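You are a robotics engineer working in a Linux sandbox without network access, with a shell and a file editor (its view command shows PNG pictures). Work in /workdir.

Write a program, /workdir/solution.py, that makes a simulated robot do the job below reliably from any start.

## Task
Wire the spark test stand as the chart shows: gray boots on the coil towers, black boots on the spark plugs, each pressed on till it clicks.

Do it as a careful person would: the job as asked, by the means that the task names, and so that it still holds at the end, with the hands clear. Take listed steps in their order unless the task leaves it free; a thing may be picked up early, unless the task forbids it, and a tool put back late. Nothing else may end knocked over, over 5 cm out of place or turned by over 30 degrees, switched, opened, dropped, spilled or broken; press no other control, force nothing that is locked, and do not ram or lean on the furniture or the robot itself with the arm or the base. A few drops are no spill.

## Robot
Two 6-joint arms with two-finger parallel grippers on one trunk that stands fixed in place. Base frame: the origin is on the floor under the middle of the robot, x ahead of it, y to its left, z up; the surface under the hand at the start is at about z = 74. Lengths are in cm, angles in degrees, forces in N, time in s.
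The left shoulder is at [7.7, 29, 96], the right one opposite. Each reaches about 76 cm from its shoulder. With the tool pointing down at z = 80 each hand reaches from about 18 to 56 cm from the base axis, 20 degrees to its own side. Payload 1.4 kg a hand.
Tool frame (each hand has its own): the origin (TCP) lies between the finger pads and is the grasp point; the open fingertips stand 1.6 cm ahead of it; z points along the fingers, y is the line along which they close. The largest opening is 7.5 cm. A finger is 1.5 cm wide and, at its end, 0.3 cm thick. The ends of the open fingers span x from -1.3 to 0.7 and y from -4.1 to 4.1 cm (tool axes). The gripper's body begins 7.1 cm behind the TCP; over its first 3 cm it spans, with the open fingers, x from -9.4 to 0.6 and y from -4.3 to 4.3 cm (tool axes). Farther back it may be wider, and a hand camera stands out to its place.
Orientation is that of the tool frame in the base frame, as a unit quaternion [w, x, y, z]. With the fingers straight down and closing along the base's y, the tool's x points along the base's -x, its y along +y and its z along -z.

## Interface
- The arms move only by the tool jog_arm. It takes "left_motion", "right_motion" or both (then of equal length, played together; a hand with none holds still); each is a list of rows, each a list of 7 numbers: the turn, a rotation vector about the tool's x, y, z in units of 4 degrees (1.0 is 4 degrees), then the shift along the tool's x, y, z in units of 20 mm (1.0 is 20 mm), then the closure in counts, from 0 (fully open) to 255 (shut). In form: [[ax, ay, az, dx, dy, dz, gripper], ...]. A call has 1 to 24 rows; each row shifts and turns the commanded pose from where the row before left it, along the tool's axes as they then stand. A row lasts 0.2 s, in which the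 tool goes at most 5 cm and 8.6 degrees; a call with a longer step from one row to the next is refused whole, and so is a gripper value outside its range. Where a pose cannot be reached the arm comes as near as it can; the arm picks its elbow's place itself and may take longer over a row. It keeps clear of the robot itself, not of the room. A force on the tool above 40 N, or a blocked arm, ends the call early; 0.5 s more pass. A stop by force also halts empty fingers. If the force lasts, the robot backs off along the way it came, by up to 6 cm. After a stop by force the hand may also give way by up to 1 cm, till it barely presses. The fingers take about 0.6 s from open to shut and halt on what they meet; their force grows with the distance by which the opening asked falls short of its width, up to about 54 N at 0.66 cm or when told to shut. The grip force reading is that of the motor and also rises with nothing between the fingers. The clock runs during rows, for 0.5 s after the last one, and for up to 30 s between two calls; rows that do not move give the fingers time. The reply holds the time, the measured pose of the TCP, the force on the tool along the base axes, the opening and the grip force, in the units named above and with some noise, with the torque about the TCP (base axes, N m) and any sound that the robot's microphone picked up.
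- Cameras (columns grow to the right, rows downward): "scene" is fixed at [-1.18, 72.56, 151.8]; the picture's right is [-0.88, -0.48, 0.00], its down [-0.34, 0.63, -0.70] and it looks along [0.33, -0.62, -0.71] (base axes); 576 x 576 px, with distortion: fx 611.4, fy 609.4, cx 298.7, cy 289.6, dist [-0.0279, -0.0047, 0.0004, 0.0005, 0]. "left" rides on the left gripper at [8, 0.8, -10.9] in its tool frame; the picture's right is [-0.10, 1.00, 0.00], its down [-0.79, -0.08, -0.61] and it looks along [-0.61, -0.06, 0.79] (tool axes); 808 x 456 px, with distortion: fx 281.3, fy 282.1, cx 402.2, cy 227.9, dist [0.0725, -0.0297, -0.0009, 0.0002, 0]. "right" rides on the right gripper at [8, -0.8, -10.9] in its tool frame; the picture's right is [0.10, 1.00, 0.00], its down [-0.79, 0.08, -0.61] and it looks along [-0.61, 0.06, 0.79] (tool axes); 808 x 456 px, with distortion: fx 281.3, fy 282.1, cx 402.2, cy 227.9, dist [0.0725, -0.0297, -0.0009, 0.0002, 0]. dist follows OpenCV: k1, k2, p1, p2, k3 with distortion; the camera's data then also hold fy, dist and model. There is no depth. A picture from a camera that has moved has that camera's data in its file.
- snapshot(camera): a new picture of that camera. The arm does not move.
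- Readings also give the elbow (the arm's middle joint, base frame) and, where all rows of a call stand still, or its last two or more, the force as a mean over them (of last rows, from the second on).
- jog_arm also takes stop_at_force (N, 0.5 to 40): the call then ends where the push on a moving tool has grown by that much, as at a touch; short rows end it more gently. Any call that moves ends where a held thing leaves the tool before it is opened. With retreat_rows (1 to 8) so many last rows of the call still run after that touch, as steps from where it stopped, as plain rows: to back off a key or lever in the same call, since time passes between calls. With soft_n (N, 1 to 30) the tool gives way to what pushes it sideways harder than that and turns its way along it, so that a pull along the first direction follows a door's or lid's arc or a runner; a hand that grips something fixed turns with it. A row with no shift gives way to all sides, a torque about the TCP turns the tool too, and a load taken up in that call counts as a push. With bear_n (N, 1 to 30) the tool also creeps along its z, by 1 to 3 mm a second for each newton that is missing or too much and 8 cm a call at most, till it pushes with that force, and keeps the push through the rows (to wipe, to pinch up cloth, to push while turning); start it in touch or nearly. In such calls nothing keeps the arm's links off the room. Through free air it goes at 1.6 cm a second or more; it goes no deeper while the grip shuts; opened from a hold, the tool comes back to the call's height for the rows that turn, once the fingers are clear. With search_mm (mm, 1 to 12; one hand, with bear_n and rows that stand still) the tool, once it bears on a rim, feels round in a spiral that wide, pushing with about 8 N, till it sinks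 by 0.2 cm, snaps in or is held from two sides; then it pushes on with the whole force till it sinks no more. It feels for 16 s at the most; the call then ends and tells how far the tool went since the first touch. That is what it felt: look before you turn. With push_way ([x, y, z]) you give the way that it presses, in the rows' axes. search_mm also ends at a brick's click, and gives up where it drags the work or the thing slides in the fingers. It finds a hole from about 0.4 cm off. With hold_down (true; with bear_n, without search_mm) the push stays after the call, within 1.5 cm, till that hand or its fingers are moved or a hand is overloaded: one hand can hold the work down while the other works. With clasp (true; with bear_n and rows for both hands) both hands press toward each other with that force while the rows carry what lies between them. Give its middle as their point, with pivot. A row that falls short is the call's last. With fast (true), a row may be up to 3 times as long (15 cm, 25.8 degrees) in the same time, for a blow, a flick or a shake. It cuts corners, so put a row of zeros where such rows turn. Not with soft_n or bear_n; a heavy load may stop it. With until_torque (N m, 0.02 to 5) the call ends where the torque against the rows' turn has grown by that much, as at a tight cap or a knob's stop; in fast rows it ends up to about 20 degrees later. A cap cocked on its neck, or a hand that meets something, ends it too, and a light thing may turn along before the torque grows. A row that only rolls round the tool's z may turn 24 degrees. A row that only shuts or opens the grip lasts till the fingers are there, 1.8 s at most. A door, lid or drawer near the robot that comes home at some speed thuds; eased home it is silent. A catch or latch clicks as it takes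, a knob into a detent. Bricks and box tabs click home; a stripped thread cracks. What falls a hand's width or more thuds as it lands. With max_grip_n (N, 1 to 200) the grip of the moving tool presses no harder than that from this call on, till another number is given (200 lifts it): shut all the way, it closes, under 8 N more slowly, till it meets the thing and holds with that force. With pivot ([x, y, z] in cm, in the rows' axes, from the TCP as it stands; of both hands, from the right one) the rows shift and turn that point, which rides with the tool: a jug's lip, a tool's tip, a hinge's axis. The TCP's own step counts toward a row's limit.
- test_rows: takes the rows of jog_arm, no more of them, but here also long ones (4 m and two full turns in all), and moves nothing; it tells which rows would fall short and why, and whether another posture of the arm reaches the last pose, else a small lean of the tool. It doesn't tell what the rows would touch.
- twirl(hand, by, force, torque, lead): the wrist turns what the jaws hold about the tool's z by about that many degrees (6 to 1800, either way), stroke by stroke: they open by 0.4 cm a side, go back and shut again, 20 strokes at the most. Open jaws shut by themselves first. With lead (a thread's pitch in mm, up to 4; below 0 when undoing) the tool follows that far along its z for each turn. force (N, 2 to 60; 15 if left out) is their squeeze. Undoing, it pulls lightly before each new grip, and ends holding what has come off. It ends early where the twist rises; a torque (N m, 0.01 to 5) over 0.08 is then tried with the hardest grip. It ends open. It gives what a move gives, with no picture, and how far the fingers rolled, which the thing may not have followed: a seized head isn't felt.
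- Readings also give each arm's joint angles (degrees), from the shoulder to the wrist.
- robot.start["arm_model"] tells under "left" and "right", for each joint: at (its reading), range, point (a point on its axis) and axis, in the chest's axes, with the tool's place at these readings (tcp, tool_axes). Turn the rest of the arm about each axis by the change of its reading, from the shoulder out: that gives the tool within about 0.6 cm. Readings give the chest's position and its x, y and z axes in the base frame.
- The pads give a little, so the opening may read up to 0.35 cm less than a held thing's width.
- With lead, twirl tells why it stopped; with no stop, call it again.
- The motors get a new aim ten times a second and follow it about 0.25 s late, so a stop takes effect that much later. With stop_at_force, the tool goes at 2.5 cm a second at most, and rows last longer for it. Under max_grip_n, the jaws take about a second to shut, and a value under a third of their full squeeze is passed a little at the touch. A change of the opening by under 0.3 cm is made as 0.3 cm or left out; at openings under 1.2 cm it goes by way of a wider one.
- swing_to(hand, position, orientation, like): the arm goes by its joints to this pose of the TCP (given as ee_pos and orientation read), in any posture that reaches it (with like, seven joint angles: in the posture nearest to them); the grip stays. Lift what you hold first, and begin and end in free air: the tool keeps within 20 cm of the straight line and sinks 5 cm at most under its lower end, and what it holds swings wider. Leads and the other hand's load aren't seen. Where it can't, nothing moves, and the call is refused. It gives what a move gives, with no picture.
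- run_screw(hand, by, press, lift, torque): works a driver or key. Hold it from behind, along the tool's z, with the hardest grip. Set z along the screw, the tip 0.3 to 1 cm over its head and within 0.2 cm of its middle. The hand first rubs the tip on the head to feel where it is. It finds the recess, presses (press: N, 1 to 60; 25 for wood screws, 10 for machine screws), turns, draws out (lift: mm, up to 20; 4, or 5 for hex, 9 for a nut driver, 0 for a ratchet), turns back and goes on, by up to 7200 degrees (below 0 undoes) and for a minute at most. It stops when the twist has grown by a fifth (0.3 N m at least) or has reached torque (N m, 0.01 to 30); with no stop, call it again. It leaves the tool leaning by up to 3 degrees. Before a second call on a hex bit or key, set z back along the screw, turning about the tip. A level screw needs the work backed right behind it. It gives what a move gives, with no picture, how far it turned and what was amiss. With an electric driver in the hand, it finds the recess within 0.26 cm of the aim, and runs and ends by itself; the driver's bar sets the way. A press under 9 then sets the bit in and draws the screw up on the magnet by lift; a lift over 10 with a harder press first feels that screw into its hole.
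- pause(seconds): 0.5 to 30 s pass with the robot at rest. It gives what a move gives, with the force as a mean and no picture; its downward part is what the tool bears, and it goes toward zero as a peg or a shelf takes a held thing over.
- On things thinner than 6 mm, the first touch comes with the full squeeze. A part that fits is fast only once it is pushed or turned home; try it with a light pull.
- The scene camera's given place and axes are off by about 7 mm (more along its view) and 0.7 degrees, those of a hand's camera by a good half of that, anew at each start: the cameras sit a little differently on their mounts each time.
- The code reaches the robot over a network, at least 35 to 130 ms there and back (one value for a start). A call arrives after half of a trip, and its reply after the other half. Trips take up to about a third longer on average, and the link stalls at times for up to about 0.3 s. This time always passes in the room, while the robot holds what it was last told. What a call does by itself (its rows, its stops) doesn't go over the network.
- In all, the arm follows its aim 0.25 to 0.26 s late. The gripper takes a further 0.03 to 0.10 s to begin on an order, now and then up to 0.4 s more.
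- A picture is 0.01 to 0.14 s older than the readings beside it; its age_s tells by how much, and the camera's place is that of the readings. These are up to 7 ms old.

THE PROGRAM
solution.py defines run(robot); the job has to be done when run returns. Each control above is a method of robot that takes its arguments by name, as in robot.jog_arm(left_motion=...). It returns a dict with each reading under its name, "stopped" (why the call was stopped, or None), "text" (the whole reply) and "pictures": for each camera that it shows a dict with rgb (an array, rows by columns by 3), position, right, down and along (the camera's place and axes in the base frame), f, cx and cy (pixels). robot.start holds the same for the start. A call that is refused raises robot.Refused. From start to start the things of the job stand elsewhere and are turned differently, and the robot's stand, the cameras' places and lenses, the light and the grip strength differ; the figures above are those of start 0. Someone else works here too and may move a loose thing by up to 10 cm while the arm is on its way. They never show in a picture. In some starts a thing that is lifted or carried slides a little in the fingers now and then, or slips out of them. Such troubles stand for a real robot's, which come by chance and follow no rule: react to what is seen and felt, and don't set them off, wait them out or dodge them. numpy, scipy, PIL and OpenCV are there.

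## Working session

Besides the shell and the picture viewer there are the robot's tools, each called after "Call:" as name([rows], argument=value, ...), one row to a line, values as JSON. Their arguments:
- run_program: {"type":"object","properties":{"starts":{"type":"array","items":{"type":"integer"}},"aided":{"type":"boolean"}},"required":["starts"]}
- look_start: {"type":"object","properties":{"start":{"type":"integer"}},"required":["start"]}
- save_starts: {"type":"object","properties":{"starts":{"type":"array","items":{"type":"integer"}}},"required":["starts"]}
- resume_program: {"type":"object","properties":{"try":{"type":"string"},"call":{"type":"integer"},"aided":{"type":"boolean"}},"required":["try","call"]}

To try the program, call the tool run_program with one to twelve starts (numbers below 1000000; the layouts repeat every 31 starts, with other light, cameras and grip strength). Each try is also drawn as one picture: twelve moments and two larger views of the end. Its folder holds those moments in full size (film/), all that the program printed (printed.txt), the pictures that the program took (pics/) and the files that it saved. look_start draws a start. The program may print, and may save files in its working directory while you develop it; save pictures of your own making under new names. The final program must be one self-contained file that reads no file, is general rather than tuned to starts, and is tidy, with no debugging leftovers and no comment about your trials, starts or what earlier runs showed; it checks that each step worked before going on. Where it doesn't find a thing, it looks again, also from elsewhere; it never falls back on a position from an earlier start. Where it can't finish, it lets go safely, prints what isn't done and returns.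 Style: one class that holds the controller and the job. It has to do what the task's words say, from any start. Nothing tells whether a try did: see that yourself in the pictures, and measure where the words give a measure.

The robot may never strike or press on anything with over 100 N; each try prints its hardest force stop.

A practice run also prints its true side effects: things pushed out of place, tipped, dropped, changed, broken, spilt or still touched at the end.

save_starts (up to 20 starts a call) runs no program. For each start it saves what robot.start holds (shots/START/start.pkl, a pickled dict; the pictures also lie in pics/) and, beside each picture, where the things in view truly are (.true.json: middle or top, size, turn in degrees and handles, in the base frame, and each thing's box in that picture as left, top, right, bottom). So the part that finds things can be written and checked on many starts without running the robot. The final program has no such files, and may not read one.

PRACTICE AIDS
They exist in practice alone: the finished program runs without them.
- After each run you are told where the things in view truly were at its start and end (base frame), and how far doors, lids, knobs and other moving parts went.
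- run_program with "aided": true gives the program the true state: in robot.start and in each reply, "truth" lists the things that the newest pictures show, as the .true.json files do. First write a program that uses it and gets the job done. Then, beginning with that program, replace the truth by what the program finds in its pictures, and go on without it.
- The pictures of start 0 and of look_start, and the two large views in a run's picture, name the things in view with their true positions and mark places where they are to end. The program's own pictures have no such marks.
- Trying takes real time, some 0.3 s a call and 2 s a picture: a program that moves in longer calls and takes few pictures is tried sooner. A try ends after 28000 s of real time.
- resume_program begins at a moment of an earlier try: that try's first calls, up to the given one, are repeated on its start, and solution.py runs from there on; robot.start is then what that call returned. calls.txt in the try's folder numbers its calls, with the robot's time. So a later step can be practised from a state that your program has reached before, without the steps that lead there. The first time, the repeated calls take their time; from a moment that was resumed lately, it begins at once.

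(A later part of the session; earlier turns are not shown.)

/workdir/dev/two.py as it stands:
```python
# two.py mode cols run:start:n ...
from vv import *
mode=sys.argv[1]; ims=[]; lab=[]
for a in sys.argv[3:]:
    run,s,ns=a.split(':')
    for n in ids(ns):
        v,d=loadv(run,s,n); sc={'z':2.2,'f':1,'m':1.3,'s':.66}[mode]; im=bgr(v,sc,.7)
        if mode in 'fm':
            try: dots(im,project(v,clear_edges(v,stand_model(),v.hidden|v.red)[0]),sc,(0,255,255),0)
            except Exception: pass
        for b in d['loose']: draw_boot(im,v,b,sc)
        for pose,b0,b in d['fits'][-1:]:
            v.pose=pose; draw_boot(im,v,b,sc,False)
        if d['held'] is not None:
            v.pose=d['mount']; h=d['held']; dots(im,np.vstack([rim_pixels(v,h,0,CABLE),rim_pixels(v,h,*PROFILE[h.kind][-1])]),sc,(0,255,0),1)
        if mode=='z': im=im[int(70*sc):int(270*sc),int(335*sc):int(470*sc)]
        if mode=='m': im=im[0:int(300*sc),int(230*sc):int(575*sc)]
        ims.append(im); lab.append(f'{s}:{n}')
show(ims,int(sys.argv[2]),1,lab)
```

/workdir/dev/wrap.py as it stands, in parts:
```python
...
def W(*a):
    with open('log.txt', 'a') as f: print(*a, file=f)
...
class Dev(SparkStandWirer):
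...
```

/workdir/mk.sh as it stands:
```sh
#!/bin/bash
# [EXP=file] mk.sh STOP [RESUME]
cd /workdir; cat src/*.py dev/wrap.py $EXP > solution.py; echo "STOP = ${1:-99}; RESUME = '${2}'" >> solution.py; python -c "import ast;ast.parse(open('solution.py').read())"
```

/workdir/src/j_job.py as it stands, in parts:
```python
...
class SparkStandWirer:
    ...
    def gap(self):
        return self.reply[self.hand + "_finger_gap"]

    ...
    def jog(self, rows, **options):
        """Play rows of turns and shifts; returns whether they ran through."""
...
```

View /workdir/dev/z.png

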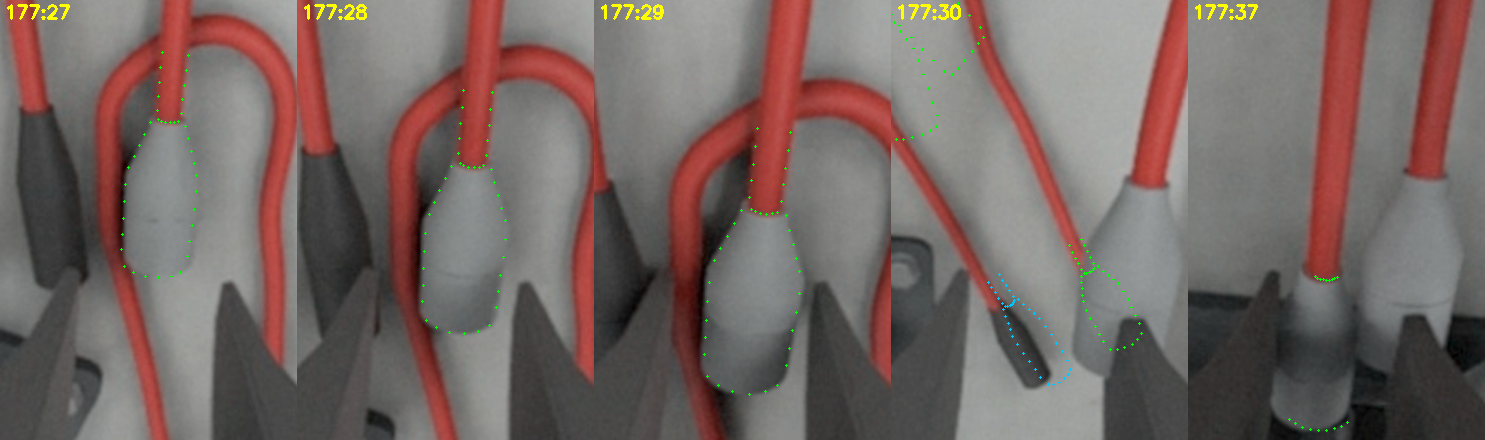

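```bash
cd /workdir; cat > dev/x1.py <<'E'
def _sq(s, least, most):
    h = s.hand; s.counts[h] = 255
    for f in (6, 10, 14, 18, 24, 32, 42, 200):
        s.jog([np.zeros(6)], max_grip_n=f); s.jog([np.zeros(6)] * 3); W('    # GRIP', f, s.gap(), s.reply[h + '_gripper_force'])
    return True
Dev.squeeze = _sq
E
EXP=dev/x1.py ./mk.sh 2
```

```text
(no output)
```

Call:
run_program(starts=[41])

```text
start 41: the program ran to its end; ended at 173 s after 119 calls; force stops 0; side effects: none; picture: runs/030_start41/film.png
truly, at the start (base frame, cm): red ignition lead middle [29.8, 29.2, 74.5]; gray boot middle [28.5, 19.2, 75.0], turned 31.0 degrees; black boot middle [32.9, 19.1, 74.9], turned 111.0 degrees; red ignition lead middle [32.6, -34.5, 74.5]; gray boot middle [26.3, -26.5, 75.0], turned 43.0 degrees; black boot middle [30.0, -24.2, 74.9], turned 51.0 degrees; red ignition lead middle [39.3, 41.9, 74.5]; gray boot middle [38.2, 31.8, 75.0], turned 32.0 degrees; black boot middle [42.6, 31.8, 74.9], turned 112.0 degrees; red ignition lead middle [35.3, -23.3, 74.5]; gray boot middle [28.6, -15.8, 75.0], turned 46.0 degrees; black boot middle [32.2, -13.2, 74.9], turned 54.0 degrees; red ignition lead middle [53.8, 28.8, 74.7]; gray boot middle [52.4, 18.9, 75.0], turned -175.0 degrees; black boot middle [56.5, 18.6, 74.9], turned -177.0 degrees; red ignition lead middle [53.9, -24.2, 74.5]
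truly, at the end (base frame, cm): red ignition lead middle [29.0, 10.1, 81.1]; gray boot middle [35.8, 6.0, 77.8], turned 157.0 degrees; black boot middle [41.1, 10.0, 84.3], turned 96.0 degrees; red ignition lead middle [32.6, -34.5, 74.5]; gray boot middle [26.3, -26.5, 75.0], turned 43.0 degrees; black boot middle [30.0, -24.2, 74.9], turned 51.0 degrees; red ignition lead middle [39.3, 41.9, 74.5]; gray boot middle [38.2, 31.8, 75.0], turned 32.0 degrees; black boot middle [42.6, 31.8, 74.9], turned 112.0 degrees; red ignition lead middle [35.3, -23.3, 74.5]; gray boot middle [28.6, -15.8, 75.0], turned 46.0 degrees; black boot middle [32.2, -13.2, 74.9], turned 54.0 degrees; red ignition lead middle [53.8, 28.8, 74.7]; gray boot middle [52.4, 18.9, 75.0], turned -175.0 degrees; black boot middle [56.5, 18.6, 74.9], turned -177.0 degrees; red ignition lead middle [53.9, -24.2, 74.5]
op 2 t 173.4 real 311 2 on
```

```bash
cd /workdir; grep "GRIP\|== op\|follow" runs/030_start41/log.txt | cut -c1-150
```

```text
== op 0 D->D c10 t18 real 22
    # GRIP 6 1.6 7.5
    # GRIP 10 1.6 7.0
    # GRIP 14 1.51 11.8
    # GRIP 18 1.46 14.3
    # GRIP 24 1.38 22.1
    # GRIP 32 1.31 30.7
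    # GRIP 42 1.31 30.9
    # GRIP 200 1.22 56.6
    follow c43 [-7.71 15.15  5.76] y-85 l0 p22 F [1.2, -0.7, -3.3] gap 1.22
    follow c44 [-5.88 25.8  24.83] y-58 l0 p22 F [1.8, 1.2, 1.2] gap 1.22
    follow c45 [-6.02  5.92  9.96] y-44 l-0 p22 F [0.7, 1.1, 1.4] gap 1.22
    follow c46 [-3.27  2.15  4.53] y-0 l0 p22 F [0.7, -1.8, -0.3] gap 1.9
== op 1 D->3 c68 t113 real 195
    # GRIP 6 1.72 6.9
    # GRIP 10 1.72 6.8
    # GRIP 14 1.72 10.2
    # GRIP 18 1.69 16.2
    # GRIP 24 1.67 21.6
    # GRIP 32 1.66 33.5
    # GRIP 42 1.66 33.0
    # GRIP 200 1.64 56.6
    follow c96 [-2.84  9.2   5.65] y17 l-0 p21 F [1.4, -0.8, -1.7] gap 1.64
    follow c97 [ 2.07  6.07 14.12] y-0 l0 p22 F [-4.9, 4.2, -2.3] gap 1.64
== op 2 E->E c119 t173 real 311
```

```bash
cd /workdir; for s in 90 46 44; do echo == $s; grep -n -B14 "NOTE" runs/029_start$s/log.txt | cut -c1-200 | grep -v "A->A" | head -48; done | grep -v "plan\|reach c.*F \[.\{0,18\}\]$" | head -90; grep -h "held moved" runs/02[6-9]*/log.txt | awk '$3>0.45' | wc -l
```

```text
== 90
1040-    look 166 c858 l share 0.80 at [17.43 16.63  1.91] y-80 l-0 p14 corr [ 0.06  0.   -0.02] [-0.05  0.05  0.06] gap 3.25 cpu 1.6
1041-    boot g[17.41 16.79  1.01] yaw-80 up-0 m1.04 
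1042-    squeeze gap 1.23 51.8
1043-    follow c860 [17.26 16.75  5.66] y-80 l-0 p14 F [-0.1, 0.9, -1.5] gap 1.25
1044-    follow c861 [-6.12 25.92 24.81] y-74 l-0 p14 F [1.4, -0.9, 1.7] gap 1.23
1045-    travel c861 t1213 l [-5.96 25.85 24.9 ] y-74 l0 p14 err [-0.16  0.07 -0.09] q [  1. -24. 119.  76.  77. -72.]
1046-    follow c863 [-5.02 18.1   4.89] y-0 l0 p14 F [3.7, -1.5, -2.8] gap 1.23
1047-    follow c864 [-3.14 10.2   4.75] y0 l-7 p14 F [-0.1, 0.7, 1.3] gap 1.76
1048-    travel c864 t1222 l [-3.25 10.11  4.65] y-0 l-7 p14 err [0.11 0.09 0.1 ] q [ 35.   8. 144.   7.  93.  36.]
1049-    look 167 c865 l share 0.95 at [-3.05 10.22  4.61] y0 l-7 p14 corr [ 0.09  0.02 -0.14] [ 0.34  0.05 -0.12] gap 1.76 cpu 1.9
1050-    held COVERED 0.00 grip [ 2.25 -0.    0.9 ] y-0 l0 p14 mouth [-1.1  10.12  3.73] 
1053-    look 168 c869 l share 0.97 at [-2.56 10.27  4.62] y-0 l-7 p14 corr [ 0.04  0.09 -0.03] [-0.03 -0.17  0.13] gap 1.92 cpu 2.8
1054:    # NOTE c869 look 168 the boot has turned in the fingers
== 46
550-    loose g[ 24.07 -15.27   0.41] yaw97 up3 m1.04; b[ 26.84 -14.38  -0.09] yaw102 up-2 m1.00
552-    # LEAD look 104 g[ 24.07 -15.27   0.41] yaw97 up3 m1.04 wing -1 ends 2 others 0
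554-    # PINCHPLAN cost 0.67 [ 25.46 -28.36   1.77] y96 l-5 p-0
556-    # PINCH look 105
557-    travel c454 t698 r [ 25.46 -28.36   5.77] y96 l-5 p-0 err [ 0.24 -0.1   0.31] q [ -1.  68.  40.  64.  88. -96.]
558-    look 105 c455 r share 0.84 at [ 25.64 -28.29   6.2 ] y96 l-5 p0 corr [-0.06  0.17  0.11] [ 0.15 -0.18  0.2 ] gap 2.04 cpu 1.5
560-    squeeze gap 0.55 55.5
561-    follow c461 [ 26.21 -28.77   4.18] y95 l-5 p-1 F [-10.2, 0.4, -0.4] gap 0.55
562-      !! call 462 stopped in row 6 (right hand): the force on the tool passed its limit at 40 N (the readings are from after the stop); the commanded pose is now the measured one ['stopped in row 
563-    follow c462 [ 27.65 -28.74  12.31] y95 l-10 p-1 F [-1.2, 0.5, -2.8] gap 0.55
564:    # NOTE c462 look 105 the arm was stopped on its way
--
949-    slide C 3.2
950-      c800 mouth [-0.28  0.09  0.04] ax [ 0.39 -0.3 ] F [-3.8, 1.2, 0.8] lag [ 0.22 -0.13  0.08] gap 1.9
951-      c801 mouth [-0.24  0.09  0.03] ax [ 0.21 -0.85] F [0.1, -2.9, 1.5] lag [ 0.57 -0.17  0.04] gap 1.9
952-      c802 mouth [-0.22  0.11  0.01] ax [ 0.22 -0.73] F [-7.2, 2.9, 3.0] lag [ 1.03 -0.3   0.05] gap 1.9
953-      c803 mouth [-0.18  0.09  0.03] ax [ 0.26 -0.16] F [-1.2, -1.8, 2.5] lag [ 1.46 -0.4   0.07] gap 1.9
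954-      c804 mouth [-0.13  0.06  0.01] ax [ 0.52 -0.08] F [-6.9, 2.0, 3.3] lag [ 1.89 -0.47  0.1 ] gap 1.9
955-      c805 mouth [-0.1   0.06  0.05] ax [ 0.64 -0.32] F [-9.0, 2.7, 2.3] lag [ 2.34 -0.56  0.07] gap 1.9
956-      c806 mouth [-0.32  0.13  0.01] ax [ 0.56 -0.88] F [-0.3, -2.6, 2.8] lag [ 0.22 -0.07  0.01] gap 1.9
957-    slide C -0.5
958-      c807 mouth [-1.01  0.01 -0.3 ] ax [-1.12 -0.2 ] F [1.2, -1.7, -1.3] lag [-0.01 -0.16  0.32] gap 1.9
959-      c808 mouth [-0.91  0.13 -0.46] ax [-1.02 -0.19] F [-1.5, 0.2, 1.1] lag [-0.09 -0.11  0.16] gap 1.9
962-    look 167 c811 l share 0.93 at [-2.48  6.01  4.86] y-0 l-7 p9 corr [0.03 0.   0.02] [-0.02  0.    0.  ] gap 1.9 cpu 2.1
963:    # NOTE c811 look 167 the boot has turned in the fingers
--
1226-    look 214 c1034 l share 0.89 at [-4.43 25.43 15.43] y-90 l-0 p0 corr [ 0.06 -0.27  0.08] [-0.38  0.12 -0.11] gap 2.94 cpu 1.5
1227-    travel c1035 t1514 l [14.58 28.2  15.03] y-75 l0 p10 err [-0.15  0.14 -0.01] q [ 12.  49.  54.  77.  82. -61.]
1228-    look 215 c1036 l share 0.98 at [14.41 28.12 14.99] y-75 l0 p10 corr [-0.01 -0.23 -0.03] [-0.08  0.07  0.05] gap 2.94 cpu 1.6
1229-    travel c1037 t1517 l [13.45 39.79 15.4 ] y-90 l0 p-0 err [-0.11 -0.1  -0.09] q [  1.  44.  63.  78.  91. -86.]
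1230-    look 216 c1038 l share -1.00 at [13.34 39.69 15.31] y-89 l-0 p-0 corr [0. 0. 0.] [0. 0. 0.] gap 2.94 cpu 1.3
1231-    travel c1039 t1521 l [-4.55 39.79 15.4 ] y-90 l0 p-0 err [-0.13 -0.05 -0.09] q [  2.   5. 120.  60.  91. -86.]
1232-    look 217 c1040 l share -1.00 at [-4.67 39.74 15.31] y-89 l-0 p-0 corr [0. 0. 0.] [0. 0. 0.] gap 2.94 cpu 1.3
1233-    loose g[26.28 22.01  0.55] yaw-120 up4 m1.04; b[30.22 19.49 -0.06] yaw-117 up-2 m1.04
1235-    # LEAD look 217 g[26.28 22.01  0.55] yaw-120 up4 m1.04 wing 1 ends 2 others 0
1237-    # PINCHPLAN cost 50.84 [32.05 32.78  2.  ] y52 l-10 p36
1240:    # NOTE c1040 look 217 the hand can't get at the boot
--
== 44
365-    # BLACK look 65 b[ -3.03 -12.49   0.94] yaw-9 up-0 m1.01
368-    travel c301 t508 r [ -3.44 -12.42   6.79] y-9 l0 p22 err [-0.13 -0.03  0.14] q [ 50.  23. 115.  25. 108.  61.]
369-    look 66 c302 r share 0.88 at [ -3.5  -12.43   6.9 ] y-9 l-0 p21 corr [ 0.07  0.02 -0.03] [ 0.04 -0.03  0.01] gap 2.9 cpu 1.4
372-    look 67 c305 r share 0.93 at [ -3.16 -12.5    3.95] y-8 l-0 p29 corr [ 0.16 -0.08 -0.07] [-0.04 -0.1   0.02] gap 2.9 cpu 1.4
374-    look 68 c307 r share 0.77 at [ -3.17 -12.42   1.82] y-10 l-0 p32 corr [ 0.11 -0.02 -0.02] [-0.01 -0.03  0.07] gap 2.9 cpu 1.6
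375-    boot b[ -2.65 -12.65   0.94] yaw-12 up6 m0.98 
376-    squeeze gap 1.62 51.1
377-      !! call 309 None ["right hand out of reach, approached as far as the arm can: row 1 (row 1: the arm would meet the robot's body; short by 1.8 cm and 0.0 degrees)"]
378-    follow c309 [ -3.23 -12.43   1.79] y-10 l-0 p33 F [0.6, -0.7, 0.3] gap 1.62
379:    # NOTE c309 look 68 the arm was stopped on its way
6
```

```bash
cd /workdir; sed -n '925,949p' runs/029_start46/log.txt | cut -c1-200;  cd dev; python two.py z 6 029:90:167,168 029:46:164,165,166,167
```

```text
    travel c780 t1140 l [ 0.81 25.35  6.76] y-75 l0 p18 err [-0.1   0.27 -0.01] q [ 17.  23. 117.  34.  76. -55.]
    look 161 c781 l share 0.00 at [ 0.7  25.62  6.75] y-75 l0 p18 corr [0. 0. 0.] [0. 0. 0.] gap 3.22 cpu 1.6
    plan g[ 1.   25.19  0.98] yaw-75 up0 m1.04 -> left cost 0.10 grip [1.84 0.   0.85] y-0 l0 p22 cpu 0.1
    reach c783 [ 0.93 25.44  4.03] y-75 l0 p22 [-0.1   0.17 -0.02] [0.01 0.09 0.01] F [-2.0, -1.0, 1.0]
    look 162 c784 l share 0.00 at [ 0.94 25.53  4.04] y-75 l-0 p22 corr [0. 0. 0.] [0. 0. 0.] gap 3.22 cpu 1.4
    reach c785 [ 0.92 25.54  1.85] y-76 l0 p21 [ 0.08 -0.1  -0.02] F [-2.4, 0.5, 1.4]
    look 163 c786 l share 0.00 at [ 1.   25.45  1.83] y-76 l0 p21 corr [0. 0. 0.] [0. 0. 0.] gap 3.22 cpu 1.9
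    boot g[ 0.91 25.36  1.04] yaw-76 up-1 m1.04 
    squeeze gap 1.2 55.5
    follow c788 [ 1.07 25.35  5.66] y-76 l0 p21 F [0.2, -0.3, -2.2] gap 1.2
    follow c789 [-6.09 25.86 24.7 ] y-57 l-0 p22 F [2.3, -1.0, 1.1] gap 1.21
    travel c789 t1151 l [-6.04 26.07 24.78] y-57 l0 p22 err [-0.05 -0.21 -0.09] q [ 19.  -7. 109.  65.  77. -34.]
    follow c790 [-6.22 10.1   9.8 ] y-36 l0 p22 F [-0.7, -0.5, 1.3] gap 1.2
    follow c791 [-3.46  6.32  4.31] y-0 l-6 p22 F [-1.9, 3.4, 0.6] gap 1.85
    travel c791 t1157 l [-3.48  6.1   4.54] y-0 l-7 p22 err [ 0.02  0.22 -0.22] q [ 47.  33. 109.  22. 102.  48.]
    look 164 c792 l share 0.96 at [-3.32  6.57  4.34] y0 l-6 p22 corr [0.14 0.25 0.03] [ 0.15 -0.11  0.17] gap 1.85 cpu 1.5
    held moved 0.45 grip [ 2.29 -0.01  0.89] y0 l-0 p9 mouth [-1.25  6.53  3.91] 
    reach c793 [-3.21  6.1   4.65] y0 l-7 p9 [ 0.05  0.2  -0.07] F [-3.4, 1.8, 0.6]
    reach c795 [-2.51  6.1   4.65] y0 l-7 p9 [ 0.08  0.12 -0.14] [-0.03  0.01 -0.07] F [-1.5, -0.2, -0.2]
    look 165 c796 l share 0.89 at [-2.71  5.99  4.52] y-0 l-7 p9 corr [-0.16 -0.11 -0.06] [ 0.03 -0.07 -0.12] gap 1.9 cpu 1.7
    held moved 0.01 grip [ 2.28 -0.02  0.89] y0 l-0 p8 mouth [-0.78  5.88  3.63] 
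    reach c798 [-2.52  6.09  4.65] y0 l-7 p8 [-0.02 -0.12 -0.05] [-0.01  0.01 -0.08] F [1.1, -1.4, -1.5]
    look 166 c799 l share 0.92 at [-2.55  6.08  4.56] y0 l-7 p8 corr [-0.03 -0.02  0.  ] [-0.03 -0.05 -0.05] gap 1.9 cpu 1.4
    held moved 0.00 grip [ 2.28 -0.01  0.89] y0 l-0 p8 mouth [-0.64  5.98  3.67] 
    slide C 3.2
```

View /workdir/dev/z.png

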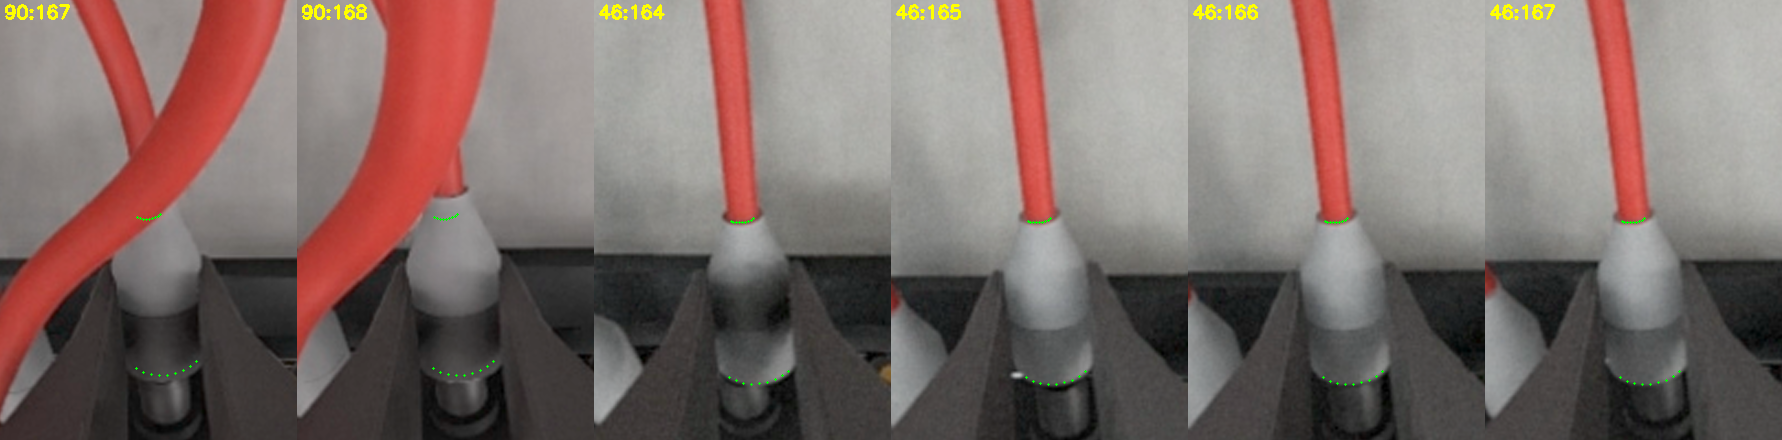

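```bash
cd /workdir; wc -l src/*.py; cat mk.sh; cat src/a_head.py
```

```text
    58 src/a_head.py
   259 src/b_vision.py
    84 src/c_arm.py
    65 src/d_hand.py
   109 src/e_stand.py
   258 src/f_boots.py
   105 src/f_cables.py
    61 src/g_calib.py
   167 src/h_space.py
   786 src/j_job.py
  1952 total
#!/bin/bash
# [EXP=file] mk.sh STOP [RESUME]
cd /workdir; cat src/*.py dev/wrap.py $EXP > solution.py; echo "STOP = ${1:-99}; RESUME = '${2}'" >> solution.py; python -c "import ast;ast.parse(open('solution.py').read())"
import itertools
from contextlib import suppress
from copy import copy
from types import SimpleNamespace

import cv2
import numpy as np
from scipy.spatial import KDTree
from scipy.spatial.transform import Rotation

cv2.setNumThreads(1)
X, Y, Z = np.eye(3)
TABLE = 74.0


# ---------------------------------------------------------------- geometry

def unit(v):
    v = np.asarray(v, float)
    return v / np.maximum(np.linalg.norm(v, axis=-1, keepdims=True), 1e-12)


def turn(vector):
    """Rotation matrix of a rotation vector in radians."""
    return cv2.Rodrigues(np.asarray(vector, float))[0]


def turn_of(matrix):
    return Rotation.from_matrix(matrix).as_rotvec()


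def frame(rotation=np.eye(3), origin=(0, 0, 0)):
    pose = np.tile(np.eye(4), np.broadcast_shapes(np.shape(rotation)[:-2], np.shape(origin)[:-1]) + (1, 1))
    pose[..., :3, :3], pose[..., :3, 3] = rotation, origin
    return pose


def inverse(pose):
    return frame(pose[:3, :3].T, -pose[:3, :3].T @ pose[:3, 3])


def apply(pose, points):
    return np.asarray(points, float) @ pose[:3, :3].T + pose[:3, 3]


def nudge(step):
    """Small motion: rotation vector, then shift."""
    return frame(turn(step[:3]), step[3:6])


def step_of(pose):
    return np.r_[turn_of(pose[:3, :3]), pose[:3, 3]]


def across(axis):
    """Two unit vectors square to an axis; the first one is level."""
    first = unit(np.cross(Z if abs(axis[2]) < 0.99 else X, axis))
    return first, np.cross(axis, first)
```

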